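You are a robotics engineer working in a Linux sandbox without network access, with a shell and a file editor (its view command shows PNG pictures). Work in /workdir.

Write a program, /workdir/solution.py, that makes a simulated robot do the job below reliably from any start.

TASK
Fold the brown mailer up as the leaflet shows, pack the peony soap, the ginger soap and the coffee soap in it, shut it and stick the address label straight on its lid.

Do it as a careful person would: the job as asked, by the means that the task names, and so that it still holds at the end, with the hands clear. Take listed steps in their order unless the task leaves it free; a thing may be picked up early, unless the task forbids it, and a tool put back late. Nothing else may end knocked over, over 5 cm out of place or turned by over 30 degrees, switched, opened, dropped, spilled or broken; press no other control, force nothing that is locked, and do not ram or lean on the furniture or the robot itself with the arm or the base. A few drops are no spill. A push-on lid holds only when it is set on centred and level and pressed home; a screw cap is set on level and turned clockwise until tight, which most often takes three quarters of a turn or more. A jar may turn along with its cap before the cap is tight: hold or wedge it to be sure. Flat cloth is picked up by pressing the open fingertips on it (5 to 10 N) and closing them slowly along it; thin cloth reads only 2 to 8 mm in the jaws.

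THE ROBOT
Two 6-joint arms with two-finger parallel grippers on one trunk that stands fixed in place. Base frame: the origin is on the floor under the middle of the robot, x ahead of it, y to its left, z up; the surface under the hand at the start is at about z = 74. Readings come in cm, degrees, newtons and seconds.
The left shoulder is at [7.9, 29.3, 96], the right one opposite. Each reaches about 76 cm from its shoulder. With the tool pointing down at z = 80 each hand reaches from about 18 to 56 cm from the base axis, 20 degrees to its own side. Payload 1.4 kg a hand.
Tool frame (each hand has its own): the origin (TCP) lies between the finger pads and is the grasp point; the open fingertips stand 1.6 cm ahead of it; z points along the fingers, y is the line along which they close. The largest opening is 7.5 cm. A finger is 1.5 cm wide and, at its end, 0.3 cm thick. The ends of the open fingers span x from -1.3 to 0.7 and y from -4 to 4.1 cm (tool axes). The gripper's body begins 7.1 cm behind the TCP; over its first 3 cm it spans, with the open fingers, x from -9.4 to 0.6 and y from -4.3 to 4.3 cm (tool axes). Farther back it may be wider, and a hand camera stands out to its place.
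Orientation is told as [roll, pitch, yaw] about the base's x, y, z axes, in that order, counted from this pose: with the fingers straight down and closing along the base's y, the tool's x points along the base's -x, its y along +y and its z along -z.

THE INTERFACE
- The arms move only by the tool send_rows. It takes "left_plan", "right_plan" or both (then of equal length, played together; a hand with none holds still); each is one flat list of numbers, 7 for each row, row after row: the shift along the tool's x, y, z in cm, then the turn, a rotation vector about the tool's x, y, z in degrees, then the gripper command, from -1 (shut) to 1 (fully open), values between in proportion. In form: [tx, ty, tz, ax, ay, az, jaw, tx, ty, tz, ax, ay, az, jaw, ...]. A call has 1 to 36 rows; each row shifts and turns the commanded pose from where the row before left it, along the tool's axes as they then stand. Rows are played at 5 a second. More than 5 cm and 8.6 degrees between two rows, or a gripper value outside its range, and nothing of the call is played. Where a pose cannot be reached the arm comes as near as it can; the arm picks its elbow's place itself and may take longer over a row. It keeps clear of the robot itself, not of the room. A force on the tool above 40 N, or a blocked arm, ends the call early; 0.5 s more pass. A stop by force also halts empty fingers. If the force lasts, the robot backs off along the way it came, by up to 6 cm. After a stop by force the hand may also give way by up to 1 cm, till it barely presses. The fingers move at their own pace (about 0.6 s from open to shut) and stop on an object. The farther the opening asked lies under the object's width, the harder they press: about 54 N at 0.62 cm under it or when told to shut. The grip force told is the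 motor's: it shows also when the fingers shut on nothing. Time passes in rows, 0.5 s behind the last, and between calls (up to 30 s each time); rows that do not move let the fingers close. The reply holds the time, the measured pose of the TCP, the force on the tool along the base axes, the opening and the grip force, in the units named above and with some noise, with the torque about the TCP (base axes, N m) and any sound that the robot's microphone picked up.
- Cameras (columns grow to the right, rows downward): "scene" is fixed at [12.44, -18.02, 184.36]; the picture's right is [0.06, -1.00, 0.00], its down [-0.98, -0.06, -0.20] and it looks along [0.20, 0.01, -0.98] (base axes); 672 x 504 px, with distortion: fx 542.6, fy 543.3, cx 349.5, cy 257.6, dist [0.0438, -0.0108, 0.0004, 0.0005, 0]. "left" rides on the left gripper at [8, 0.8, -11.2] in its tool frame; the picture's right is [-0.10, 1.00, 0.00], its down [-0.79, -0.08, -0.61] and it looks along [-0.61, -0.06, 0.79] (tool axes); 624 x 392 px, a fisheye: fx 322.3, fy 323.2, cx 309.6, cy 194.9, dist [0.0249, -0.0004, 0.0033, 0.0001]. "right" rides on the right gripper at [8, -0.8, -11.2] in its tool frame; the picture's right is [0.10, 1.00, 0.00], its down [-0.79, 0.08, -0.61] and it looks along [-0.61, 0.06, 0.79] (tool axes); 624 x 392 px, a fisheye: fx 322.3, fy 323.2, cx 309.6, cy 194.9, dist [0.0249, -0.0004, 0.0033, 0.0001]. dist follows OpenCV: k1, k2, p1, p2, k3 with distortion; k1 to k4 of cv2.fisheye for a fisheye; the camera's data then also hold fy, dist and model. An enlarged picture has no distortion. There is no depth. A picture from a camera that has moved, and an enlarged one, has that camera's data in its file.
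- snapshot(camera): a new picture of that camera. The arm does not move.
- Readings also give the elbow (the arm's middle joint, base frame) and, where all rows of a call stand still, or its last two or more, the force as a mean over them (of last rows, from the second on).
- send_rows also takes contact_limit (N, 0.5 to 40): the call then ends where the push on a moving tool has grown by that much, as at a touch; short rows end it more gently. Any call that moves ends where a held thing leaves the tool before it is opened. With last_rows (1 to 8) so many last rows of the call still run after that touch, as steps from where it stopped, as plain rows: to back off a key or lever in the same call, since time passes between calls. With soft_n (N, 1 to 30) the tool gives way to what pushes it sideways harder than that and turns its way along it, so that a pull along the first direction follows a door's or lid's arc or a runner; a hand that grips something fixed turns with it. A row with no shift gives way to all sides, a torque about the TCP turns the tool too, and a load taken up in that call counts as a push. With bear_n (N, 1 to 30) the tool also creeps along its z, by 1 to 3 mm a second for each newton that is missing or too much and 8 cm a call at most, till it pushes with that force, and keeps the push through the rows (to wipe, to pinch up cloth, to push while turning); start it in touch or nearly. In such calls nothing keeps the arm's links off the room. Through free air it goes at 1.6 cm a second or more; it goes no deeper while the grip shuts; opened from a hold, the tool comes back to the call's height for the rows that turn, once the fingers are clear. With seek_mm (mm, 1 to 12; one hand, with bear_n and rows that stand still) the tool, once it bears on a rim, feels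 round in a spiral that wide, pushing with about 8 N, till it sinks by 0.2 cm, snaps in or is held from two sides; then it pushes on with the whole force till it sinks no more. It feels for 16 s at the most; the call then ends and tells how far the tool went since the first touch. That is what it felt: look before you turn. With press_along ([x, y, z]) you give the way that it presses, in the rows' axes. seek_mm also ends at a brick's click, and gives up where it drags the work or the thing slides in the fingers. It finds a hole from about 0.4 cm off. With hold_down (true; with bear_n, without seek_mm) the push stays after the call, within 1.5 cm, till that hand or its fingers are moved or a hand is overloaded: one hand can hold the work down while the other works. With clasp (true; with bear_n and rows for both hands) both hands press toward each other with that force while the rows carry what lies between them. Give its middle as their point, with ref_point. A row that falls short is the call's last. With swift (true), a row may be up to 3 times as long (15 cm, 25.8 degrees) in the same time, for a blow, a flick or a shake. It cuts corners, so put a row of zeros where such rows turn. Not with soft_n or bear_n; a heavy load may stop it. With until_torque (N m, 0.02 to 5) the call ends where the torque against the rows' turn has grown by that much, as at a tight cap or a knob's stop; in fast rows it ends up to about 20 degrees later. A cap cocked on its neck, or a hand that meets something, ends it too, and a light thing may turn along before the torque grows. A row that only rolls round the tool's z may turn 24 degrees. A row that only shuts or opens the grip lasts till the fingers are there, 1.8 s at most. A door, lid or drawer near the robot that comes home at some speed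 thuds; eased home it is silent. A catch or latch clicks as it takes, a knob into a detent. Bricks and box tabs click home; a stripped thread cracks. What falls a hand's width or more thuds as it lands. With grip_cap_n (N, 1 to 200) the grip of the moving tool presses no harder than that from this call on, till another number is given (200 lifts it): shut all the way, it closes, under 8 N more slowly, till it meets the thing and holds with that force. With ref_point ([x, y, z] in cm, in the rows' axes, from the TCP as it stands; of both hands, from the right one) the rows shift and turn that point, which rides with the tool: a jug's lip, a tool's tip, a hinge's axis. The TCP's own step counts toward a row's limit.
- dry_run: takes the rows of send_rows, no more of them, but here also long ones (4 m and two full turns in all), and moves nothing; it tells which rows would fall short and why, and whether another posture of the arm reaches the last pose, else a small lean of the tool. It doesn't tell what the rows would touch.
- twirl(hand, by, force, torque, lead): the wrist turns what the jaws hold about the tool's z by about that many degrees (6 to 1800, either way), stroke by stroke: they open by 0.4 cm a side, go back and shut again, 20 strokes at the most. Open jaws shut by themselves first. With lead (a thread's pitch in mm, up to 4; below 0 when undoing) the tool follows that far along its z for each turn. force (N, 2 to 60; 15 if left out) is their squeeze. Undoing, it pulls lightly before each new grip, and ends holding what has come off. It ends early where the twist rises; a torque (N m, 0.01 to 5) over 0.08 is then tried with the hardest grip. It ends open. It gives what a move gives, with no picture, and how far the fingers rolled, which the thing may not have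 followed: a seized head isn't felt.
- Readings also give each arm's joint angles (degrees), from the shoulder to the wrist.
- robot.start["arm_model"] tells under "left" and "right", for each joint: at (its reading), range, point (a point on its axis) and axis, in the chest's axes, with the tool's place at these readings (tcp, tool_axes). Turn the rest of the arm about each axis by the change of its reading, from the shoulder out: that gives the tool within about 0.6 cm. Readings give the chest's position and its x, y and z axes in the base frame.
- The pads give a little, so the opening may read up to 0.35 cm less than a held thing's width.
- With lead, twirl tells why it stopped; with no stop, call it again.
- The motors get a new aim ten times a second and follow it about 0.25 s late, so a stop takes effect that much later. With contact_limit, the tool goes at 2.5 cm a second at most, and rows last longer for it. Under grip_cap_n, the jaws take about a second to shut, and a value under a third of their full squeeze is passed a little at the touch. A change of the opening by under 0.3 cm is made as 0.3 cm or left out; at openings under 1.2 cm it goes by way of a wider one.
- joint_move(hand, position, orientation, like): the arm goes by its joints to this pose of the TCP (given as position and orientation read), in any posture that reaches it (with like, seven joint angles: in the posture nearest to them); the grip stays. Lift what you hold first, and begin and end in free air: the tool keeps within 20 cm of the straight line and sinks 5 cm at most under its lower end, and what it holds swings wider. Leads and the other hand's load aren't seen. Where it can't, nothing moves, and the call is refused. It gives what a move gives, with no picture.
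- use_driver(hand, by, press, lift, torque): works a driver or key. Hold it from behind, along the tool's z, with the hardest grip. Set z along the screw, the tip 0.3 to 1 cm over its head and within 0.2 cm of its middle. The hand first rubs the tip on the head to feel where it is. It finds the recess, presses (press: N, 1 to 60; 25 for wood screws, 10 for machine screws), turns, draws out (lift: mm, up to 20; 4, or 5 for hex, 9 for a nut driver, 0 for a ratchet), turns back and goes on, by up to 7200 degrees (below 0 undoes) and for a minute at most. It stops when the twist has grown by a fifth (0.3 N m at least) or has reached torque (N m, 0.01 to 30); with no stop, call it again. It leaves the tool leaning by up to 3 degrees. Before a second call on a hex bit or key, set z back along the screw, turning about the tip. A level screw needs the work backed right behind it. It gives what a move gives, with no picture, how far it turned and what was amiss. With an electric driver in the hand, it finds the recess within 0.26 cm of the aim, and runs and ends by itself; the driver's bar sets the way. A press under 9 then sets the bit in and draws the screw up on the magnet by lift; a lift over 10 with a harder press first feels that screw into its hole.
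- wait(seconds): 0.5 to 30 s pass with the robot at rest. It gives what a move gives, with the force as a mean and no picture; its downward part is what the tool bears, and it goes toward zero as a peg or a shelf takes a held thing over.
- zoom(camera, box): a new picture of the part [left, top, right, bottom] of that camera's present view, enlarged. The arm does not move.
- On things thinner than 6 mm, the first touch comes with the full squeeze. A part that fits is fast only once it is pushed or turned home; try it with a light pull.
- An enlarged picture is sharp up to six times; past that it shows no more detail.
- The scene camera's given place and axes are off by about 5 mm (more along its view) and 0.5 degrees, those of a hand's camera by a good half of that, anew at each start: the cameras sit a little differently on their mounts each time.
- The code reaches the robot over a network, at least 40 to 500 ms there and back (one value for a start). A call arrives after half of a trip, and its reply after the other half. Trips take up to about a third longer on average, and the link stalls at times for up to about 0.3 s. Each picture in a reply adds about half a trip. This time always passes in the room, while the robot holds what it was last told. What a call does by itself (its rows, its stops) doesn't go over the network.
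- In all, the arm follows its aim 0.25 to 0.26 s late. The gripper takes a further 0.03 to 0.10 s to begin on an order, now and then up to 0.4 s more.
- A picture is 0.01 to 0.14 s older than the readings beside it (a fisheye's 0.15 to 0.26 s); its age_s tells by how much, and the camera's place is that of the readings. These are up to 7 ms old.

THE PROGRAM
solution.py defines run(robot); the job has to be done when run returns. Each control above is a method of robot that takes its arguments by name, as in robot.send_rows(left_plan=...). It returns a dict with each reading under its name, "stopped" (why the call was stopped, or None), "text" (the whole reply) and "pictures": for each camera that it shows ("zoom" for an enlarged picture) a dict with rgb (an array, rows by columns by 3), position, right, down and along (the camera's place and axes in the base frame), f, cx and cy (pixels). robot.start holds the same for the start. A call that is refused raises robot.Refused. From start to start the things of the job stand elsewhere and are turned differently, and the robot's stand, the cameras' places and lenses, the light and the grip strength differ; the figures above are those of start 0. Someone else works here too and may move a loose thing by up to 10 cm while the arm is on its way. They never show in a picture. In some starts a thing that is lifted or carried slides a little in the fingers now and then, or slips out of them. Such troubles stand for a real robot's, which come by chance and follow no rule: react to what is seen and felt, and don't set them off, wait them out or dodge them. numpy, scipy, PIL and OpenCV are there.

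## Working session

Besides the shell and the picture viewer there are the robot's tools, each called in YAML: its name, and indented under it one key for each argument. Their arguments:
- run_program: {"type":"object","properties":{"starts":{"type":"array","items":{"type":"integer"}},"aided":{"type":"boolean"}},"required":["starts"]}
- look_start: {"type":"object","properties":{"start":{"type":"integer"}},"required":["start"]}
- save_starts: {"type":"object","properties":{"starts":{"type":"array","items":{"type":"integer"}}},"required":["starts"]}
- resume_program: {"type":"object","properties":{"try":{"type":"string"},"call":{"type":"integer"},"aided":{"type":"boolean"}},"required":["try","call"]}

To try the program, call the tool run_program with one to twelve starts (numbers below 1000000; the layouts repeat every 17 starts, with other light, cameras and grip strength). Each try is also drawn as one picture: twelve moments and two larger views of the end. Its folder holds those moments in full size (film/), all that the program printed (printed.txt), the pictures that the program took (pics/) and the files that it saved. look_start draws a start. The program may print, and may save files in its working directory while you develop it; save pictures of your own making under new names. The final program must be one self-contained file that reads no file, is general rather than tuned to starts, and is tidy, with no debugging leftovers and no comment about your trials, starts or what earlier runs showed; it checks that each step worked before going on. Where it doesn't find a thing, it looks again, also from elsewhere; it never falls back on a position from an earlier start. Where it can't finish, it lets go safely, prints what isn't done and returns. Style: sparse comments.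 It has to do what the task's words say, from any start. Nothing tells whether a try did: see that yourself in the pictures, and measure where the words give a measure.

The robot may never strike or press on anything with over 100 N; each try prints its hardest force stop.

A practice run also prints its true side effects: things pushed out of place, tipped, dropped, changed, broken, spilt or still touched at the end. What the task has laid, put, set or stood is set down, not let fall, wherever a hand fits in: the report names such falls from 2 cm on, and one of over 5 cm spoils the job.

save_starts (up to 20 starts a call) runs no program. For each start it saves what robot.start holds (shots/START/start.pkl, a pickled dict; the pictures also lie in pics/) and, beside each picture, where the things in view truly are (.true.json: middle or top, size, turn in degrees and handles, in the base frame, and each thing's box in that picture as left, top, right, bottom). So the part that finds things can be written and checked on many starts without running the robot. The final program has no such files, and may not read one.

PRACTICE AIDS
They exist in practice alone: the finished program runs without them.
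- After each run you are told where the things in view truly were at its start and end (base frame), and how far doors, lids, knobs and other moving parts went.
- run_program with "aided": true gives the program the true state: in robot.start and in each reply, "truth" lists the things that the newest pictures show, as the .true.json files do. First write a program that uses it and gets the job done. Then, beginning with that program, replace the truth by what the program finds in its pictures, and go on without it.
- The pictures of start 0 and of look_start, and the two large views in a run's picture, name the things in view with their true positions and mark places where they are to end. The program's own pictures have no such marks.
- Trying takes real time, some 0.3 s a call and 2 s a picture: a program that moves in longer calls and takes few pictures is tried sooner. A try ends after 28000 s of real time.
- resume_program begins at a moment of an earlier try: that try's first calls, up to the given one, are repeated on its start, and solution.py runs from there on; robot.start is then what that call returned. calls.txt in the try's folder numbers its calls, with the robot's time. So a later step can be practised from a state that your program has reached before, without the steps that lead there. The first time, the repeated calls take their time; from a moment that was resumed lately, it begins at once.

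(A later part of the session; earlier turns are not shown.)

```bash
cd /workdir && cat src/c_robot.py src/h_job.py
```

```text
class Kinematics:
    """Closed-form inverse kinematics of one arm, from the robot's own arm model."""

    def __init__(self, model, chest):
        keep = [0, 1, 3, 4, 5, 6]
        self.q0 = np.array(model["at"])[keep]
        self.range = np.array(model["range"])[keep]
        self.point = np.array(model["point"])[keep] + chest
        self.axis = unit(np.array(model["axis"])[keep])
        u, _, v = np.linalg.svd(np.array(model["tool_axes"]).T)
        self.tool0 = pose(np.array(model["tcp"]) + chest, u @ v)
        p, a = self.point, self.axis
        wrist = p[4] + a[4] * ((p[5] - p[4]) @ a[4])
        self.wrist_in_tool = apply(inv(self.tool0), wrist)
        self.shoulder = vec(norm((p[1] - p[0])[:2]), p[1][2])
        self.length = norm(np.cross(np.diff([p[1], p[2], p[3], wrist], axis=0), a[1]))
        probe = vec(0, 20, 90, 40, 90, 0)
        self.zero = self.angles(self.tool(probe))[0]
        self.sign = np.sign(wrap(self.angles(self.tool(probe + 1))[0] - self.zero))
        self.zero -= self.sign * probe

    def frames(self, q):
        T, out = np.eye(4), []
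        for p, a, d in zip(self.point, self.axis, q - self.q0):
            T = T @ turn_about(p, a, d)
            out.append(T)
        return np.array(out)

    def tool(self, q):
        return self.frames(q)[-1] @ self.tool0

    def joints(self, q):
        """A point on each joint's axis, the axes, and the tool's pose."""
        F = self.frames(q)
        R = F[:, :3, :3]
        return dot(R, self.point[:, None]) + F[:, :3, 3], dot(R, self.axis[:, None]), F[-1] @ self.tool0

    def angles(self, T):
        """The angles between the links for one or many tool poses, and the reach that is left."""
        x, y, z = (T[..., :3, k] for k in range(3))
        w = T[..., :3, :3] @ self.wrist_in_tool + T[..., :3, 3] - self.point[0] * (1, 1, 0)
        radial = unit(w * (1, 1, 0))
        lateral = radial @ ((0, 1, 0), (-1, 0, 0), (0, 0, 0))
        slope = atan2(z[..., 2], dot(z, radial))
        a, b, c = self.length
        out, up = dot(w, radial) - c * cos(slope) - self.shoulder[0], w[..., 2] - c * sin(slope) - self.shoulder[1]
        span = np.hypot(out, up)
        upper, lower = (np.degrees(np.arccos(np.clip((u * u + span * span - v * v) / (2 * u * span), -1, 1)))
                        for u, v in ((a, b), (b, a)))
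        line = atan2(up, out)
        across = sin(slope)[..., None] * radial - cos(slope)[..., None] * EZ
        return np.stack([atan2(w[..., 1], w[..., 0]), line + upper, -upper - lower, slope - line + lower,
                         np.degrees(np.arcsin(dot(z, lateral))), atan2(dot(across, y), dot(across, x))], -1), a + b - span

    def limb(self, T):
        """For each of many tool poses: four points along the forearm, then three from the wrist to the hand."""
        yaw, upper, bend = self.angles(T)[0].T[:3]
        link = [np.column_stack([cos(yaw) * cos(a), sin(yaw) * cos(a), sin(a)]) for a in (0 * upper, upper, upper + bend)]
        elbow = vec(*self.point[0, :2], self.shoulder[1]) + self.shoulder[0] * link[0] + self.length[0] * link[1]
        hand = [T[:, :3, :3] @ (self.wrist_in_tool + z * EZ) + T[:, :3, 3] for z in (0, 4.6)]
        return np.stack([elbow + s * self.length[1] * link[2] for s in np.linspace(0, 1, 5)] + hand, axis=1)

    def solve(self, T):
        angles, slack = self.angles(T)
        middle = self.range.mean(axis=1)
        return middle + wrap(self.sign * (angles - self.zero) - middle), slack

    def margin(self, T, offsets=0.0):
        """Degrees to the nearest joint limit; below zero the pose is out of reach."""
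        q, slack = self.solve(T)
        q = q - offsets
        return np.minimum(np.minimum(q - self.range[:, 0], self.range[:, 1] - q).min(axis=-1), 10 * (slack - 0.5))


def read_pose(reply, hand):
    R = Rotation.from_euler("xyz", reply[hand + "_orientation"], degrees=True).as_matrix()
    return pose(reply[hand + "_position"], R @ TOOL_DOWN)


def screw(axis, point, origin):
    """Twist about origin of a one-degree turn about each given line."""
    axis = np.atleast_2d(axis)
    return np.hstack([np.radians(np.cross(axis, origin - point)), axis]).T


def slide(direction):
    direction = np.atleast_2d(direction)
    return np.hstack([direction, 0 * direction]).T


class Step:
    """A pose of the hand, its opening, and the force and torque (N cm) that it is to exert at a point of it."""

    def __init__(self, T, opening=None, force=(0, 0, 0), point=(0.3, 0, 1.6), torque=(0, 0, 0)):
        self.T, self.opening = T, opening
        self.load = np.r_[force, np.cross(T[:3, :3] @ point, force) + torque].astype(float)

    def placed(self, frame, opening=None):
        step = Step(frame @ self.T, opening if self.opening is None else self.opening)
        step.load = (self.load.reshape(2, 3) @ frame[:3, :3].T).ravel()
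        return step

    def mirrored(self, side):
        M = np.diag([1.0, side, 1.0, 1.0])
        step = Step(M @ self.T @ M, self.opening)
        step.load = self.load * (1, side, 1, side, 1, side)
        return step

    def toward(self, other, s):
        step = Step(blend(self.T, other.T, s), self.opening + s * (other.opening - self.opening))
        step.load = self.load + s * (other.load - self.load)
        return step


def as_steps(path):
    return [g if isinstance(g, Step) else Step(g) for g in (path if isinstance(path, list) else [path])]


class Arm:
    """One arm: where it truly is, given its readings, and what to command to get it somewhere."""

    LAG = vec(0.32, 1.1, 0.87, 0.75, 0.6, 0.63)
    BIAS = vec(0, -0.13, -0.2, -0.1, 0, 0)
    STIFFNESS = vec(140, 140, 140, 17.5, 17.5, 17.5)
    PLAY = vec(0.22, 0.08, 0.06, 0.0, 0.08, 0.1)
    # Joint offsets, sag, link lengths, base shift, tool shift, passing error, camera mount.
    SPREAD = np.r_[1.3, 2.0, 2.5, 2.5, 2.0, 3.0, [0.7] * 3, [0.2] * 3, [0.5] * 3, [0.1] * 3,
                   [0.07] * 3, [0.15] * 3, [0.17] * 3, [0.2] * 3]
    PASSING, MOUNT = slice(18, 24), slice(24, 30)

    def __init__(self, name, start):
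        self.name = name
        self.kin = Kinematics(start["arm_model"][name], np.array(start["chest position"]))
        self.error = np.zeros(len(self.SPREAD))
        self.aim = self.read = read_pose(start, name)
        self.eye = inv(self.read) @ Camera(start["pictures"][name]).T
        self.q = self.want = self.kin.solve(self.read)[0]
        self.way = np.zeros(6)
        self.trim = np.zeros((2, 6))
        self.step = Step(self.read, OPEN)
        self.width = OPEN
        self.adrift = False

    def model(self, q, way, with_slopes=False):
        e = self.error
        points, axes, T = self.kin.joints(q)
        load = np.cross(apply(T, (-3, 0, -10)) - points[1:4], -EZ) @ axes[1] / 30
        points, axes, T = self.kin.joints(q + e[:6] + np.r_[0, e[6:9] * load, 0, 0] - self.PLAY * way)
        shifts = slide(np.vstack([unit(np.diff(points[1:5], axis=0)), np.eye(3), T[:3, :3].T]))
        true = nudged(T, shifts @ e[9:18] + e[self.PASSING])
        if not with_slopes:
            return true
        turns = screw(axes, points, T[:3, 3])
        return true, np.hstack([turns, turns[:, 1:4] * load, shifts, np.eye(6)])

    def camera_pose(self, q):
        """The hand camera's true pose, and how its twist depends on the arm's errors."""
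        T, slopes = self.model(q, self.push(), True)
        C = T @ nudged(self.eye, self.error[self.MOUNT])
        carry = np.hstack([slide(np.eye(3)), screw(np.eye(3), T[:3, 3], C[:3, 3])])
        return C, np.hstack([carry @ slopes, np.kron(np.eye(2), T[:3, :3])])

    def push(self):
        return np.tanh((self.kin.solve(self.aim)[0] - self.q) / 0.3)

    @property
    def goal(self):
        return self.step.T

    @property
    def at(self):
        return self.model(self.q, self.push())

    def update(self, reply):
        self.read = read_pose(reply, self.name)
        self.q = self.kin.solve(self.read)[0]
        self.width = reply[self.name + "_width"]

    def reading_for(self, T, way):
        guess = T
        for _ in range(3):
            q = self.kin.solve(guess)[0]
            guess = guess @ inv(self.model(q, way)) @ T
        return guess

    def margin(self, T):
        return self.kin.margin(T, self.error[:6]) if T.ndim > 2 else self.kin.margin(self.reading_for(T, 0.0))

    def rows(self, steps):
        """Commanded poses for steps; each joint is led by what its friction and its load hold it back."""
        out, want, way = [], self.want, self.way
        for step in steps:
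            q = self.kin.solve(self.reading_for(step.T, 0.0))[0]
            loaded = q + step.load @ self.jacobian(q) / self.STIFFNESS
            way = np.clip(way + (loaded - want) / 0.15, -1, 1)
            self.trim = self.trim * np.exp(-np.abs(loaded - want) / 6)
            want = loaded
            led = np.clip(loaded + self.lead(q, way), *(self.kin.range + (0.3, -0.3)).T)
            out.append((self.kin.tool(led), step, want, way))
        return out

    def jacobian(self, q):
        points, axes, T = self.kin.joints(q)
        return np.hstack([np.cross(axes, T[:3, 3] - points), axes]).T

    def exerted(self, point=(0.3, 0, 1.6)):
        """The force at a point of the hand that best explains how far the joints are held back."""
        J = self.jacobian(self.q)
        J = J[:3] + np.cross(J[3:].T, self.read[:3, :3] @ point).T
        behind = self.kin.solve(self.aim)[0] - self.q - self.BIAS - 0.7 * self.LAG * self.way
        return np.linalg.lstsq((J / self.STIFFNESS / self.LAG).T, behind / self.LAG, rcond=None)[0]

    def lead(self, q, way):
        points, axes, T = self.kin.joints(q)
        lever = np.abs(np.cross(apply(T, (-3, 0, -10)) - points, EZ) @ axes[1])
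        lag = self.LAG + self.PLAY + (0, 0.033 * (lever[1] - 35), 0, 0.02 * lever[3], 0, 0)
        return way * (lag + np.where(way > 0, *self.trim)) + self.BIAS

    def miss(self):
        tips = [apply(T, [(0, 4, 1.6), (0, -4, 1.6)]) for T in (self.goal, self.at)]
        return norm(tips[0] - tips[1]).max()

    def correct(self):
        """Adds to each joint's lead what it fell short by in free air, or turns a joint round that went well past."""
        short = self.kin.solve(self.reading_for(self.goal, 0.0))[0] - (self.q - self.PLAY * self.push())
        self.way = self.way.copy()
        for j, size in enumerate((0.2, 0.2, 0.25, 0.4, 0.4, 0.8)):
            if abs(self.way[j]) > 0.99 and self.way[j] * short[j] > 0:
                self.trim[int(short[j] < 0), j] += 0.8 * abs(short[j])
            elif abs(short[j]) > size:
                self.way[j] = np.sign(short[j])
                self.trim[int(short[j] < 0), j] = -0.15
        self.trim = np.clip(self.trim, -0.8, 0.8)

    def let_be(self):
        self.aim, self.want, self.way = self.read, self.q, np.zeros(6)
        self.step = Step(self.at, self.step.opening)


class Arms:
    """Turns paths of true hand poses into rows and keeps track of what was commanded."""

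    def __init__(self, robot):
        self.robot = robot
        self.reply = robot.start
        self.arm = {h: Arm(h, robot.start) for h in HANDS}
        self.sounds = ""

    def __getitem__(self, hand):
        return self.arm[hand]

    def note(self, reply):
        self.reply = reply
        self.sounds += " ".join(line for line in reply["text"].splitlines() if line.startswith("heard"))
        for arm in self.arm.values():
            arm.update(reply)

    def play(self, steps, **options):
        """Plays steps for one or both hands. Returns False where the call ended early."""
        rows = {h: self[h].rows(s) for h, s in steps.items()}
        fine, last = [], {h: self[h].aim for h in rows}
        for row in zip(*rows.values()):
            far = np.max([gap(last[h], r[0]) for h, r in zip(rows, row)], axis=0)
            n = int(max(1, np.ceil(far[0] / 4.9), np.ceil(far[1] / 8.5)))
            fine += [{h: (blend(last[h], r[0], (i + 1) / n), *r[1:]) for h, r in zip(rows, row)} for i in range(n)]
            last = {h: r[0] for h, r in zip(rows, row)}
        for first in range(0, len(fine), 36):
            part, plans = fine[first:first + 36], {}
            for h in rows:
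                aims = [self[h].aim] + [row[h][0] for row in part]
                plans[h + "_plan"] = []
                for before, after, row in zip(aims, aims[1:], part):
                    change = inv(before) @ after
                    jaw = np.clip(2 * row[h][1].opening / OPEN - 1, -1, 1)
                    plans[h + "_plan"] += [round(float(x), 4) for x in (*change[:3, 3], *rotvec(change[:3, :3]), jaw)]
            reply = self.robot.send_rows(**plans, **options)
            ended = re.search(r"(?:as far as the arm can:|stopped in) row (\d+)", reply["text"])
            for h, row in part[min(int(ended.group(1)), len(part)) - 1 if ended else -1].items():
                self[h].aim, self[h].step, self[h].want, self[h].way = row
            self.note(reply)
            if "now the measured one" in reply["text"]:
                idle = {h: self[h].step for h in HANDS if h not in rows}
                for hand, arm in self.arm.items():
                    load = norm(arm.step.load[:3])
                    arm.let_be()
                    arm.adrift |= load > 2
                    if load > 18 or hand in rows and "left the tool" not in reply["text"]:
                        self.anchor(hand)
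                if "left the tool" in reply["text"]:
                    left = fine[first + min(int(ended.group(1)), len(part)) - 1:]
                    return self.play({h: [idle[h] if h in idle else row[h][1] for row in left] for h in HANDS}, **options)
                if idle:
                    self.play({h: [step] * 2 for h, step in idle.items()})
            for hand in re.findall(r"(left|right) hand out of reach", reply["text"]):
                self.anchor(hand)
            if ended or reply["stopped"]:
                return False
        return True

    def anchor(self, hand):
        """Makes the commanded pose known again after the arm has fallen short of it or sprung back from a stop."""
        self[hand].let_be()
        position, orientation, joints = (self.reply[f"{hand}_{name}"] for name in ("position", "orientation", "joint angles"))
        try:
            self.note(self.robot.joint_move(hand=hand, position=position, orientation=orientation, like=joints))
            self[hand].adrift = False
        except self.robot.Refused:
            pass

    def move(self, paths, frame=np.eye(4), speed=20.0, spin=40.0, rest=0, **options):
        """Moves hands in step through lists of steps or plain poses, given in a frame."""
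        paths = {h: as_steps(p) for h, p in paths.items()}
        last = {h: self[h].step for h in paths}
        steps = {h: [] for h in paths}
        for k in range(max(map(len, paths.values()))):
            goals = {h: p[min(k, len(p) - 1)].placed(frame, last[h].opening) for h, p in paths.items()}
            far = np.max([gap(last[h].T, goals[h].T) for h in paths], axis=0)
            n = int(max(1, np.ceil(5 * far[0] / speed - 0.05), np.ceil(5 * far[1] / spin - 0.05)))
            for h in paths:
                steps[h] += [last[h].toward(goals[h], (i + 1) / n) for i in range(n)]
            last = goals
        return self.play({h: s + s[-1:] * rest for h, s in steps.items()}, **options)

    def settle(self, *hands, within=0.3):
        for _ in range(2):
            off = [h for h in hands if self[h].miss() > within]
            if not off:
                break
            for h in off:
                self[h].correct()
            self.play({h: [self[h].step] * 2 for h in off})

    def grip(self, openings, **options):
        steps = {h: self[h].step.placed(np.eye(4)) for h in openings}
        for h, opening in openings.items():
            steps[h].opening = opening
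        self.play({h: [step] for h, step in steps.items()}, **options)

    def wait(self, seconds):
        self.note(self.robot.wait(seconds=seconds))


def facing(along, closing):
    """Tool axes for fingers that point along one direction and close along another."""
    z = unit(along)
    y = unit(closing - z * dot(z, np.asarray(closing, float)))
    return np.column_stack([np.cross(y, z), y, z])


def tilted(yaw=0.0, lean=0.0, toward=0.0):
    """Tool axes: fingers down, turned by yaw, then leant so that they point toward a compass direction."""
    return rot(rot(EZ, toward) @ -EY, lean) @ rot(EZ, yaw) @ TOOL_DOWN


def tip_of(T, opening, finger):
    """Where a fingertip (1 or -1 along the tool's y, 0 for the middle) is."""
    return apply(T, (0.3, finger * (opening / 2 + 0.12) if finger else 0, 1.6))


def touch(place, R, opening=None, finger=0, force=(0, 0, 0), torque=(0, 0, 0)):
    """The step that puts a fingertip at a place."""
    tip = tip_of(np.eye(4), opening, finger)
    return Step(pose(np.asarray(place, float) - R @ tip, R), opening, force, tip, torque)


def lifted(step, by, opening=None):
    return Step(shifted(step.T, by), step.opening if opening is None else opening)


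def backed(step, by, opening=None):
    return lifted(step, -by * step.T[:3, 2], opening)


def both(path):
    return dict.fromkeys(HANDS, path)


def sweep(start, end, step=10):
    return np.linspace(start, end, int(np.ceil(abs(end - start) / step)) + 1)


def own(hand, name):
    """A panel's name, given its name in the mirror image that the hand's steps are written in."""
    return re.sub("left|right", lambda m: hand if m.group() == "left" else OTHER[hand], name)


def off_trunk(hand, step, where):
    """How far a hand stays ahead of the robot's trunk, for each of many spots of the step's frame."""
    parts = hand_parts(hand, 0)
    whole, palm = (laid_at(where, apply(step.T, points))[..., 0].min(axis=1) for points in (np.vstack(parts), parts[4]))
    return np.minimum(whole - 14, palm - 18.4)


PARK = touch((2, 16, 13), tilted(-80, 22, -85), OPEN)
OVERSEE = touch((-3, 17, 12), tilted(-30, 27, -40), OPEN)
REST = touch((33, 34, 95), tilted(-20, 10, 0), OPEN)
SURVEY = [touch((32, 19, 97), tilted(-30, 10, 0), OPEN), touch((42, 30, 94), tilted(-85, 26, 0), OPEN),
          touch((42, 35, 95), tilted(0, 14, 0), OPEN), touch((40, 45, 93), tilted(-70, 28, 35), OPEN),
          touch((47, 25, 96), tilted(-40, 30, 0), OPEN), touch((30, 38, 95), tilted(-50, 8, 0), OPEN)]
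SOAP_SPOTS = spots((18, 76, 1.2), (-14, 56, 1.2), (0, 165, 15))
LABEL_SPOTS = spots((22, 64, 1.5), (-54, -8, 1.5), (-60, 60, 10))
SOAPS = ("peony", "ginger", "coffee")
EASY = 14.0


class Job:
    """What is known of the things on the table, and the means to look and move in the mailer's frame.

    Steps in that frame are written for the left hand and mirrored for the right.
    """

    def __init__(self, robot):
        self.robot = robot
        self.arms = Arms(robot)
        self.track = Tracker(self.arms)
        self.room = self.label = self.packing = None
        self.soaps, self.locked, self.packed, self.shifts, self.misses = {}, [], [], [], []
        self.calibrated = self.shut = self.labelled = False

    @property
    def place(self):
        return self.track.place

    @property
    def angles(self):
        return self.track.angles

    def picture(self, hand):
        return View(hand, self.robot.snapshot(camera=hand)["pictures"][hand], self.arms)

    def glance(self, *hands, moved=(0.5, 2), shapes=()):
        """Refines the estimate of a mailer that a hand holds."""
        self.track.may_have_moved(*moved)
        self.track.fit([self.picture(hand) for hand in hands], shapes)

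    def look(self, *hands, shapes=()):
        """Brings the mailer's estimate up to date. Returns False where it lay somewhere else than expected."""
        self.views = [self.picture(hand) for hand in hands]
        spot = spot_of(self.place)
        where = spots_round(spot, 12, 1.5, 24, 4)
        scores = mailer_scores(self.views, self.place, self.angles, where)
        near = scores[np.all(np.abs(where - spot) < (2, 2, 5), axis=1)].max()
        if scores.max() < 0.1:
            raise Lost
        stayed = near > 0.65 * scores.max() or scores.max() < 0.2
        where = spots_round(where[np.argmax(scores)], 1.5, 0.5, 4, 1)
        outlined = on_table(*where[np.argmax(mailer_scores(self.views, self.place, self.angles, where))])
        before = self.track.kept()
        share = self.track.fit(self.views, shapes) if stayed else -1
        if share < 0.5:
            first = self.track.kept()
            self.track.restore(before)
            self.track.place = outlined
            self.track.may_have_moved(1, 3)
            if self.track.fit(self.views, shapes) < share:
                self.track.restore(first)
        S(self, 'seek %.2f %.2f' % (near, scores.max()), [])
        return stayed

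    def measure(self, hand, name, angles):
        self.look(hand, shapes=[{name: a} for a in angles])
        return self.angles[name]

    def move(self, paths, **options):
        paths = {h: [step.mirrored(SIDE[h]) for step in as_steps(p)] for h, p in paths.items()}
        return self.arms.move(paths, self.place, **options)

    def local(self, hand, step):
        """A step in the base frame as it is written in the mailer's."""
        return step.placed(inv(self.place)).mirrored(SIDE[hand])

    def at(self, hand):
        return self.local(hand, Step(self.arms[hand].at)).T

    def step(self, hand):
        return self.local(hand, self.arms[hand].step)

    def angles_for(self, hand):
        """The creases' angles as they are in the mirror image that the hand's steps are written in."""
        return {name: self.angles[own(hand, name)] for name in CREASES}

    def travel(self, goals, height=9.5):
        """Moves hands over the mailer, with the fingertips at least this high on the way."""
        paths = {}
        for hand, goal in goals.items():
            if self.arms[hand].adrift:
                self.arms.anchor(hand)
            here = Step(self.at(hand), self.arms[hand].step.opening)
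            if np.any(gap(self.step(hand).T, goal.T) > (0.3, 1)) or here.opening != goal.opening:
                paths[hand] = [lifted(s, EZ * max(0, height + 1.6 - s.T[2, 3])) for s in (here, goal)] + [goal]
        if paths:
            self.move(paths, rest=2)

    def rest(self, *hands):
        self.travel({h: self.local(h, REST.mirrored(SIDE[h])) for h in hands})

    def margin(self, hand, path):
        return min(self.arms[hand].margin(self.place @ step.mirrored(SIDE[hand]).T) for step in as_steps(path))

    def reach(self, hand, steps):
        """How much steps in the base frame have to spare, as in ease, with nothing but the robot itself in the way."""
        return min(min(self.arms[hand].margin(step.T), 5 * off_trunk(hand, step, np.zeros((1, 3)))[0]) for step in steps)

    def ease(self, keys, where, blocks=(), together=False):
        """How much hand poses have to spare, for each of many spots of their frame: in degrees of joint travel,
        with a centimetre of room counted as five degrees. Together, any two of them keep the forearms apart."""
        frames, least = on_table(*where.T), np.full(len(where), EASY)
        keys = [(hand, step.mirrored(SIDE[hand])) for hand, step in keys]
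        for hand, step in keys:
            least = np.minimum(least, self.arms[hand].margin(frames @ step.T))
        for hand, step in keys:
            live = least > -15
            points = laid_at(where[live], apply(step.T, hand_points(hand, step.opening)))
            spare = 5 * np.minimum(self.room.clearance(points, blocks), off_trunk(hand, step, where[live]))
            for tip in (tip_of(step.T, step.opening, finger) for finger in (1, -1)):
                if tip[2] < 0.55:
                    inset = self.room.inset(laid_at(where[live], [tip])[:, 0])
                    spare = np.minimum(spare, 5 * np.maximum(inset, -inset - 1.5))
            least[live] = np.minimum(least[live], spare)
        live = least > -15
        limbs = [[self.arms[h].kin.limb(frames[live] @ step.T) for hand, step in keys if hand == h and together] for h in HANDS]
        for left, right in itertools.product(*limbs):
            apart = norm(left[:, :, None] - right[:, None])
            least[live] = np.minimum(least[live], 5 * (np.minimum(apart[:, :4].min(axis=(1, 2)), apart[..., :4].min(axis=(1, 2))) - 17))
        return least


def sight_soaps(job, views, kinds):
    """Notes where the wanted soaps lie, each from the picture that shows it best."""
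    seen = [find_soaps(view, view.without(job.place, job.angles), SOAP_SPOTS) for view in views]
    for kind in kinds:
        fits = [found[kind] for found in seen if kind in found]
        if fits:
            job.soaps[kind] = max(fits, key=lambda fit: fit[0])[1]


def sight_label(view, where):
    """The label's pose on its feeder and how well it fits."""
    spot, score = find_label(view, where)
    T, share = fit_label(view, shifted(on_table(*spot), LABEL_Z * EZ), vec(2, 2, 0.5, 1.5, 1.5, 8))
    return T, score * share


def survey(job):
    """Looks the table over till the blank, the soaps and the label are found."""
    job.arms.move({h: shifted(job.arms[h].goal, 2 * EZ) for h in HANDS})
    views, placed, labels = [], False, []
    for k, step in enumerate(SURVEY):
        job.arms.move({h: step.mirrored(SIDE[h]) for h in HANDS}, rest=3)
        views += [job.picture(h) for h in HANDS]
        if k < 2:
            continue
        if not placed:
            spot, score = find_mailer(views, {})
            if score < 0.4:
                continue
            placed, job.track.place = True, on_table(*spot)
            for hand in HANDS:
                job.track.fit_mount(hand, [view for view in views if view.source == hand])
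            job.track.fit(views)
        fresh = views[2 * len(labels):]
        sight_soaps(job, fresh[::2], [kind for kind in SOAPS if kind not in job.soaps])
        labels += [sight_label(view, LABEL_SPOTS) for view in fresh[1::2]]
        job.label, fit = max(labels, key=lambda label: label[1])
        if len(job.soaps) == len(SOAPS) and fit > 0.33:
            job.room = Room(views, job.place, job.soaps.values(), job.label)
            return
    raise Failed("the blank, the label or a soap was not found")


def calibrate(job):
    """Looks at the blank from close by in several postures, to learn the arms' errors."""
    for yaw, lean, *tip in ((-80, 15, 0, 17, 12), (-20, 10, -1, 14, 11), (-110, 30, 2, 13, 10), (-60, 20, 1, 16, 12)):
        job.travel(both(touch(tip, tilted(yaw, lean, -60), OPEN)))
        job.look(*HANDS)
    job.calibrated = True
```

```bash
cd /workdir && cat src/i_move.py src/j_soap.py
```

```text
PLACES = spots((33, 48, 1.5), (-8, 24, 2), (-25, 25, 5))
BASE_CORNERS = box_corners((-HALF_X, HALF_X), (-HALF_Y, HALF_Y), (0,))


def outline(shape):
    return edge_points(shape)[::5]


class Task:
    """A part of the job. It can be done in several ways; keys are the hand poses that a way depends on."""

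    shape, ways, tries, tried, together = {}, [None], 4, (), True
    soap = mapped = None
    overhang = 0.0

    def ease(self, job, where):
        """For each way and each spot of the mailer, how much there is to spare."""
        room = np.minimum(job.room.clearance(laid_at(where, outline(self.shape))) + 0.5,
                          job.room.inset(laid_at(where, BASE_CORNERS)).min(axis=1) + self.overhang)
        return np.minimum([job.ease(self.keys(way), where, together=self.together) for way in self.ways], 6 * room)

    def way(self, job, spot):
        """The easiest way; those that were tried in vain count less."""
        tried = [sum(way is other for other in self.tried) for way in self.ways]
        return self.ways[np.argmax(self.ease(job, spot[None])[:, 0] - 2.5 * np.array(tried))]


def soaps_covered(job, shape, where):
    """How many soaps would be in the way, for each spot of the mailer."""
    points = laid_at(where, np.vstack([outline(shape), (0, HALF_Y + 1 if shape else INNER_END + 2, 0)]))
    return np.sum([soap_block(spot).distance(points).min(axis=1) < 1.8 for spot in job.soaps.values()], axis=0)


def behind_lid(soap, where):
    """Whether the upright lid would keep the hand from a soap, for each spot of the mailer."""
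    X, Y = (np.linalg.inv(on_table(*where.T)) @ vec(*soap[:2], TABLE, 1))[:, :2].T
    return (X > 0) & (X < HALF_X + 22) & (np.abs(Y) < WING_END + 5)


def plan(job, tasks):
    """A spot for the mailer for each task, with room to spare and few moves. The first is None if it can stay."""
    here = spot_of(job.place)
    where = np.vstack([here, PLACES])
    apart = norm((where[:, None] - where) * (1, 1, 0.3))
    cost, onward, covered = np.zeros(len(where)), [], {}
    for task in tasks[::-1]:
        if len(task.shape) not in covered:
            covered[len(task.shape)] = 7 * soaps_covered(job, task.shape, where)
        moving = (apart > 0) * (9 + 0.15 * apart) + covered[len(task.shape)] * ((apart > 0) | (task is tasks[0]))
        if task.mapped is None:
            task.mapped = task.ease(job, PLACES).max(axis=0)
        ease = np.r_[task.ease(job, here[None]).max(), task.mapped]
        cost = cost + 0.12 * (EASY - ease) ** 2 + 8 * np.maximum(0, 4 - ease) + 0.02 * norm((where - (39, 1, 0)) * (1, 1, 0.5))
        if job.locked and task.soap in job.soaps:
            cost = cost + 30 * behind_lid(job.soaps[task.soap], where)
        total = cost + moving
        cost = total.min(axis=1)
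        onward.append(total.argmin(axis=1))
    chosen = [0]
    for step in onward[::-1]:
        chosen.append(step[chosen[-1]])
    return where[chosen[1:]], chosen[1] != 0


def route_to(job, target):
    """Spots along a way for the mailer to a target, round whatever stands on the table."""
    start = spot_of(job.place)
    vias = spots((-9, 9, 3), (-9, 9, 3), (0, 1, 0.125))
    vias = vias * (1, 1, 0) + start + (target - start) * np.column_stack([0.5 + 0 * vias[:, :2], vias[:, 2]])
    s = np.linspace(0, 1, 13)[:, None, None]
    routes = np.swapaxes(np.vstack([start + s * (vias - start), vias + s[1:] * (target - vias)]), 0, 1)
    spare = np.minimum(job.room.clearance(laid_at(routes, outline(job.angles))),
                       job.room.inset(laid_at(routes, BASE_CORNERS)).min(axis=-1) + 2)
    lacking = np.maximum(0, np.minimum(2.5, np.linspace(spare[0, 0], spare[0, -1], spare.shape[1])) - spare)
    steps = norm(np.diff(routes, axis=1) * (1, 1, 0.35))
    return routes[np.argmin(steps.sum(axis=1) + 0.5 * (steps ** 2).sum(axis=1) + 3 * (lacking ** 2).sum(axis=1))]


def slide_blank(job, route):
    """Slides the blank under two fingertips, as far along a route as they can take it in one stroke."""
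    handles = [(0, 14), (0, -14), (1, 8), (1, -8)]
    flat = max(job.angles.values()) < 8
    if flat:
        handles += [(0, 21), (0, -21), (0, 0), (-9, 7), (-9, -7), (9, 12), (9, -12), (18, 7), (18, -7), (18, 0), (26, 0)]
    tips = laid_at(route, [(*handle, CARD) for handle in handles])
    strokes = {}
    for hand in HANDS:
        strokes[hand] = []
        for k in range(len(handles)):
            options = []
            for lean in (10, 19, 30)[:2 + flat]:
                R = tilted(0, lean, -50)
                where = tips[:, k] * (1, 1, 0)
                ease = np.minimum(job.ease([(hand, touch(0.6 * EZ, R, 0))], where), 5 * job.room.inset(where))
                options.append((np.minimum.accumulate(ease), R))
            strokes[hand].append(max(options, key=lambda option: option[0].clip(0, 8).sum()))

    def reach(pair):
        a, b = pair
        ease = np.minimum(strokes["left"][a][0], strokes["right"][b][0])
        return np.sum(np.minimum.accumulate(np.minimum(ease, 5 * (tips[:, a, 1] - tips[:, b, 1] - 19))) > 5)

    pair = max(np.ndindex(len(handles), len(handles)), key=reach)
    count, pair = reach(pair), dict(zip(HANDS, pair))
    if count < 2:
        raise Failed("the blank lies out of reach")

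    def pressing(hand, n, force=(0, 0, 0)):
        return touch(tips[n, pair[hand]], Step(pose(R=strokes[hand][pair[hand]][1])).mirrored(SIDE[hand]).T[:3, :3], 0, force=force)

    job.travel({h: job.local(h, lifted(pressing(h, 0), 9 * EZ, OPEN)) for h in HANDS})
    before = job.place
    if not job.look(*HANDS) or norm(job.place[:3, 3] - before[:3, 3]) > 2:
        return
    tips = apply(job.place @ inv(before), tips[:1]) * np.linspace(1, 0, len(tips))[:, None, None] \
        + tips - tips[:1] * np.linspace(1, 0, len(tips))[:, None, None]
    job.arms.move({h: [lifted(pressing(h, 0), z * EZ) for z in (4, 1.2)] for h in HANDS}, speed=12, rest=1)
    job.arms.move({h: [pressing(h, 0), pressing(h, 0, -5 * EZ)] for h in HANDS}, speed=4, rest=1)
    held = [apply(inv(job.place) @ job.arms[h].at, (0.3, 0, 1.6)) for h in HANDS]
    marks = np.unique(np.r_[np.arange(0, count, 3), count - 1])
    job.arms.move({h: [pressing(h, b, 2.3 * unit(tips[b, pair[h]] - tips[a, pair[h]]) - 5 * EZ) for a, b in zip(marks, marks[1:])]
                   for h in HANDS}, speed=7, rest=2)
    S(job, 'slid', HANDS)
    ends = [apply(job.arms[h].at, (0.3, 0, 1.6)) for h in HANDS]
    turn = atan2(*(ends[0] - ends[1])[1::-1]) - atan2(*(held[0] - held[1])[1::-1])
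    job.track.place = on_table(*(np.mean(ends, axis=0) - rot(EZ, turn) @ np.mean(held, axis=0))[:2], turn)
    job.arms.move({h: [Step(job.arms[h].at, 0), Step(shifted(job.arms[h].at, 3 * EZ), 0),
                       Step(shifted(job.arms[h].at, 10 * EZ), OPEN)] for h in HANDS}, speed=14, rest=2)
    job.track.may_have_moved(1, 4)
    job.look(*HANDS)


def at_side(y, z, tilt, lean, opening, force=(0, 0)):
    """The step with the inner fingertip at a place in the box's cross-section."""
    return touch((0.3 + (lean - 12) / 16, y, z), rot(EX, -tilt) @ tilted(0, lean, 0), opening, -1, (0, *force))


def astride_side(z, opening, press=0.0):
    """The step with a side wall between the fingers, leant so far that the palm reaches the wall's top."""
    return Step(at_side(10.5 - opening / 2, z, 0, 46, opening).T, opening, -press * EZ, (0.4, 0, -7))


def take_wall(job, hand):
    """Grips a locked side wall. Returns whether it is between the fingers."""
    job.travel({hand: astride_side(9.5, 4.5)})
    job.move({hand: [astride_side(6, 3.5), astride_side(2.6, 2.8)]}, speed=10, rest=1)
    job.arms.grip({hand: 0})
    S(job, 'wall', [hand])
    return job.arms[hand].width > 0.45


def let_go(job, hands, opening=3.5, by=8 * EZ):
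    steps = {h: Step(job.at(h), opening) for h in hands}
    job.move({h: [job.step(h).toward(Step(step.T, job.step(h).opening), x) for x in (0.4, 0.8, 1, 1)]
              + [step, step, lifted(step, by)] for h, step in steps.items()}, speed=14)


def oversee(job, moved=(0.6, 2), shapes=()):
    job.travel(both(OVERSEE))
    job.track.may_have_moved(*moved)
    return job.look(*HANDS, shapes=shapes)


def carry_box(job, route):
    """Slides the box along a route by a locked side wall."""
    hand = job.locked[0]
    job.rest(OTHER[hand])
    if take_wall(job, hand):
        grasp = inv(job.place) @ job.arms[hand].at
        job.arms.move({hand: [on_table(*spot) @ grasp for spot in route[6::6]]}, speed=10, spin=20, rest=2)
        job.track.place = on_table(*spot_of(job.arms[hand].at @ inv(grasp)))
    let_go(job, [hand])
    oversee(job, (1, 3))


def beside_box(away=0.0, push=0.0):
    return at_side(HALF_Y + 0.3 + away, 3.8, 22, 14, 0, (-push, 0))


def clasp_box(job, route):
    """Slides the shut box along a route between the two hands."""
    job.travel(both(lifted(beside_box(2), 6 * EZ)))
    job.move(both([beside_box(1.5), beside_box(0.3), beside_box(), beside_box(0, 6)]), speed=8, rest=1)
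    job.arms.move({h: [beside_box(0, 6).mirrored(SIDE[h]).placed(on_table(*spot)) for spot in route[6::6]] for h in HANDS},
                  speed=7, spin=15, rest=2)
    job.track.place = on_table(*route[-1])
    job.move(both([beside_box(), beside_box(2), lifted(beside_box(2), 6 * EZ)]), speed=10)
    oversee(job, (1, 3))


SLOTS = {"peony": 5.0, "ginger": 0.0, "coffee": -5.0}
PACKING = [(0, 30), (0.8, 36), (-1.2, 22), (-1.8, 17), (1.5, 42)]
SKEWS = [(0, 0)] + [(a * roll, b * yaw) for roll, yaw in ((10, 14), (13, 22)) for a in (1, -1) for b in (1, -1)]
GATE = vec(-1, 28, 9)


def on_soap(grasp, opening=6.8, up=0.0, back=0.0):
    """The step that has a soap's width between the fingers, in the soap's own frame."""
    offset, lean, turn, roll, yaw = grasp
    R = rot(EZ, turn + yaw) @ rot(EX, roll) @ tilted(0, lean, 0)
    return backed(touch((offset * cos(turn), 0, max(0.75, 0.4 + 3.4 * sin(abs(roll))) + up), R, opening), back)


def soap_ease(job, kind, grasp, where, box):
    """How much there is to spare in taking or leaving a soap at each of some spots, with the open box at a place or None."""
    blocks = [soap_block(spot) for other, spot in job.soaps.items() if other != kind]
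    keys = [("left", step) for step in (on_soap(grasp), on_soap(grasp, 6.8, 2.5, 4), on_soap(grasp, 5, 8))]
    return job.ease(keys, where, blocks + ([] if box is None else box_blocks(box)))


def standing_box(job):
    return job.place if job.locked else None


def best_grasp(job, kind, grasps, box):
    """The plainest of some grasps that goes well for a soap where it lies, and how well. Those that missed count less."""
    eases = [soap_ease(job, kind, grasp, job.soaps[kind][None], box)[0] - 0.3 * abs(grasp[3]) for grasp in grasps]
    best = np.argmax([ease - 3 * job.misses.count((kind, grasp)) for ease, grasp in zip(eases, grasps)])
    return grasps[best], eases[best]


def packing_grasps():
    return [(offset, lean, turn, 0, 0) for offset, lean in PACKING for turn in (0, 180)]


def round_the_lid(job, step):
    """The way between the gate beside the box and a step over the table, for a hand that must pass the upright lid."""
    high = lifted(step, EZ * max(0, 10.5 - step.T[2, 3]))
    return [lifted(high, EY * max(0, GATE[1] - high.T[1, 3])), high]


def go_left(job, step):
    """Takes the left hand to a step given in the base frame."""
    goal = job.local("left", step)
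    if job.locked:
        here = Step(job.at("left"), OPEN)
        near = norm(here.T[:2, 3] - goal.T[:2, 3]) < 6 and gap(here.T, goal.T)[1] < 30
        job.move({"left": ([] if near else round_the_lid(job, here)[::-1] + round_the_lid(job, goal)) + [goal]}, rest=3)
    else:
        job.travel({"left": goal}, 7.5)


def search_soap(job, kind):
    """Looks for a soap all over the table. Returns whether it was found."""
    job.soaps.pop(kind, None)
    job.rest("right")
    for step in SURVEY[1:] + SURVEY[:1]:
        go_left(job, lifted(step, EY * max(0, 28 - job.local("left", step).T[1, 3]) * bool(job.locked)))
        sight_soaps(job, [job.picture("left")], [other for other in SOAPS if other not in job.packed])
        if kind in job.soaps:
            return True
    return False


def take_soap(job, kind, grasp):
    """Picks a soap up. Returns False if it is to be tried anew."""
    spot = job.soaps[kind]
    go_left(job, on_soap(grasp, OPEN, 2.5, 5).placed(on_table(*spot)))
    view = job.picture("left")
    found = find_soaps(view, view.without(job.place, job.angles), spots_round(spot, 13.2, 1.2, 90, 15))
    if kind not in found:
        job.misses.append((kind, grasp))
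        if not search_soap(job, kind):
            raise Failed(f"the {kind} soap was not found")
        return False
    change = found[kind][1] - spot
    change[2] = wrap(change[2], 180)
    job.soaps[kind] = spot = spot + change
    S(job, f'{kind} {grasp} {change} {found[kind][0]:.2f}', [])
    if norm(change[:2]) > 2.5 or abs(change[2]) > 15:
        return False
    frame = on_table(*spot)
    job.arms.move({"left": on_soap(grasp, up=2.2)}, frame, speed=10, rest=1)
    job.arms.settle("left")
    job.arms.move({"left": [on_soap(grasp, up=z) for z in (1.4, 0.8, 0.4, 0.15, 0)]}, frame, rest=1)
    job.arms.grip({"left": 0}, grip_cap_n=30)
    S(job, 'soap', ['left'])
    if holds_soap(job):
        return True
    job.misses.append((kind, grasp))
    job.arms.move({"left": [on_soap(grasp, OPEN)] * 3 + [on_soap(grasp, OPEN, 6)]}, frame, speed=10, grip_cap_n=200)
    return False


def holds_soap(job):
    return 3.9 < job.arms["left"].width < 5.9


def storage(job, kind, grasp, busy):
    """The best spot to lay a soap at, away from busy points and easy to pack from, and how good it is."""
    room = job.room
    where = spots((room.front + 4, 66, 2), (14, room.left - 3, 2), (-60, 60, 15)) + (0, 0, grasp[2])
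    rim = laid_at(where, np.vstack([*border(SOAP, 0, 1), EZ]))
    taken = np.vstack([busy, apply(job.place, edge_points(job.angles))])
    spare = np.min([spatial.KDTree(taken[:, :2]).query(rim[..., :2])[0].min(axis=1) - 1, room.inset(rim).min(axis=1) + 0.5,
                    room.clearance(rim, [soap_block(spot) for other, spot in job.soaps.items() if other != kind])], axis=0)
    where, spare = where[spare >= min(0.3, spare.max())], spare[spare >= min(0.3, spare.max())]
    score = np.minimum(5 * spare, soap_ease(job, kind, grasp, where, standing_box(job)))
    score = np.minimum(score, np.max([soap_ease(job, kind, g, where, job.packing) for g in packing_grasps()], axis=0))
    best = np.argmax(score - 0.06 * norm(where[:, :2] - job.soaps[kind][:2]) - 0.02 * np.abs(wrap(where[:, 2], 180)))
    return where[best], score[best]


def move_soap(job, kind, *choices):
    """Lays a soap where it is clear of the first set of busy points that leaves it a place. Returns whether there is one."""
    grasps = [(0, lean, turn, *skew) for skew in SKEWS for lean in (15, 28, 4, 41, -8) for turn in (0, 180)]
    grasp, ease = best_grasp(job, kind, grasps, standing_box(job))
    if ease < (1 if job.locked else -8):
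        return False
    for busy in choices:
        spot, score = storage(job, kind, grasp, busy)
        if score > 2.5:
            break
    else:
        return False
    job.rest("right")
    if not take_soap(job, kind, grasp):
        return True
    up = 8.5 if max(job.angles.values()) > 8 else 3
    job.arms.move({"left": [on_soap(grasp, 0, up).placed(on_table(*s)) for s in (job.soaps[kind], spot)]}, speed=14, rest=1)
    job.arms.move({"left": [on_soap(grasp, 0, z) for z in (1.2, 0.6, 0.2, -0.1, -0.3)]}, on_table(*spot), speed=9, rest=1)
    kept = holds_soap(job)
    S(job, f'laid {spot} {score:.0f}', ['left'])
    job.arms.move({"left": [on_soap(grasp)] * 3 + [on_soap(grasp, up=6)]}, on_table(*spot), speed=12, grip_cap_n=200)
    job.soaps[kind] = spot
    job.shifts.append(kind)
    if not kept and not search_soap(job, kind):
        raise Failed(f"the {kind} soap slipped and was not found")
    return True


def busy_points(job, tasks, places, route):
    """Low points of the mailer and the hands in the work to come."""
    points = [laid_at(route, edge_points(job.angles)[::2]).reshape(-1, 3)]
    if job.locked:
        points.append(laid_at(route, apply(astride_side(2, 3).T, hand_points("left", 3))).reshape(-1, 3))
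    for task, spot in zip(tasks, places):
        points.append(laid_at(spot, edge_points(task.shape)))
        for hand, step in task.keys(task.way(job, spot)):
            points.append(laid_at(spot, apply(step.mirrored(SIDE[hand]).T, hand_points(hand, step.opening))))
    points = np.vstack(points)
    return points[points[:, 2] < TABLE + SOAP[2] + 1]


def make_room(job, tasks):
    """Moves soaps and the mailer till the first of the tasks can be done."""
    for _ in range(20):
        places, moving = plan(job, tasks)
        route = route_to(job, places[0]) if moving else places[:1]
        now, ahead = (busy_points(job, tasks[:n], places, route) for n in (1, len(tasks)))
        flat = max(job.angles.values()) < 8
        job.packing = on_table(*next((spot for spot, task in zip(places, tasks) if task.soap), places[0]))
        S(job, f'plan {np.unique(places, axis=0).round(1).tolist() if moving else ""}', [])
        for kind in sorted(job.soaps, key=lambda kind: -job.soaps[kind][0]):
            near, later = (soap_block(job.soaps[kind]).distance(busy).min(initial=9) for busy in (now, ahead))
            due = flat or tasks[0].soap == kind and not moving
            awkward = due and best_grasp(job, kind, packing_grasps(), job.packing)[1] < 4
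            if near < 1.0 and job.shifts.count(kind) < 4 and move_soap(job, kind, ahead, now):
                break
            if (awkward or flat and later < 0.5) and job.shifts.count(kind) < 2 and move_soap(job, kind, ahead):
                break
        else:
            if not moving:
                return
            (clasp_box if job.shut else carry_box if job.locked else slide_blank)(job, route)
    raise Failed("no room could be made for the work")


def slot_filled(job, view, kind):
    """Whether a picture shows a soap's paper band, paler than the card, at its place in the box."""
    rgb = cv2.GaussianBlur(view.camera.rgb.astype(np.float32), (0, 0), 1.5) + 15
    band = spots((-0.7, 2.3, 0.3), (-1.8, 1.8, 0.3), (2.3, 2.3, 1)) + SLOTS[kind] * EY
    wall = spots((HALF_X, HALF_X, 1), (-8, 8, 1), (3, 6, 1))
    band, wall = (view.values(np.log(rgb[..., 0] / rgb[..., 2]), apply(job.place, points)) for points in (band, wall))
    return np.mean(band < np.nanmedian(wall) - 0.25) > 0.3


def in_slot(kind, grasp, opening=0.0, up=0.0, aside=0.0):
    """The step that has a soap at its place in the box; the outer ones go in tilted, to keep the finger off the wall."""
    y = SLOTS[kind]
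    tilt = 10 * np.sign(y)
    frame = pose((0.8, y - aside * (y <= 0), CARD + SOAP[1] / 2 * sin(abs(tilt)) + up), rot(EX, tilt))
    return on_soap((*grasp[:2], 0, 0, 0), opening).placed(frame)


def set_in(job, kind, grasp):
    """Lowers the held soap beside its neighbour and closes the gap, so that the wings will pass the row."""
    for aside in (0.8, 1.5):
        job.move({"left": [in_slot(kind, grasp, 0, up, aside) for up in (5, 2.6)]}, speed=8, rest=1)
        job.arms.settle("left")
        way = ((1.6, aside), (0.9, aside), (0.5, aside), (0.3, 0.3), (0, 0), (-0.3, 0))
        job.move({"left": [in_slot(kind, grasp, 0, *point) for point in way]}, speed=5, rest=1)
        S(job, 'slot', ['left'])
        if job.at("left")[2, 3] < in_slot(kind, grasp, up=0.6).T[2, 3] or not holds_soap(job):
            break


BOX = {"front": 90, "back": 90, **{h + part: 90 for h in HANDS for part in (" outer", " top", " inner", " front ear", " back ear")}}


class Pack(Task):
    shape, tries = BOX, 7

    def __init__(self, kind):
        self.soap, self.trouble = kind, f"the {kind} soap is not packed"

    def keys(self, way):
        return [("left", in_slot(self.soap, grasp, 5.3, up)) for grasp in PACKING[:3] for up in (0, 8)]

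    def done(self, job):
        return self.soap in job.packed

    def attempt(self, job, way):
        kind = self.soap
        job.travel({"right": lifted(OVERSEE, 5 * EY)})
        grasps = [g for g in packing_grasps() if job.margin("left", [in_slot(kind, g, 0, up) for up in (0, 8)]) > 3]
        grasp = best_grasp(job, kind, grasps or packing_grasps(), job.place)[0]
        if not take_soap(job, kind, grasp):
            return
        over = in_slot(kind, grasp, 0, 8.1, 0.8)
        gate = lifted(in_slot("ginger", grasp), GATE - EZ)
        job.move({"left": round_the_lid(job, Step(job.at("left"), 0))[::-1] + [gate, over]}, speed=16, rest=2)
        job.track.may_have_moved(0.3, 1)
        job.look("right")
        if holds_soap(job):
            set_in(job, kind, grasp)
        kept = holds_soap(job)
        free = lifted(job.step("left"), -0.25 * (SLOTS[kind] <= 0) * EY, 5.3)
        job.move({"left": [free] * 3 + [lifted(free, 2.2 * EZ), lifted(over, EZ, 5.3)]}, speed=10, grip_cap_n=200)
        job.travel({"left": touch((-2, 2, 11), tilted(0, 26, 0), OPEN)})
        job.look("left")
        S(job, f'filled {slot_filled(job, job.views[0], kind)}', [])
        if slot_filled(job, job.views[0], kind) or not search_soap(job, kind) and kept:
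            job.packed.append(kind)
            job.soaps.pop(kind, None)
        elif kind not in job.soaps:
            raise Failed(f"the {kind} soap slipped and was not found")
```

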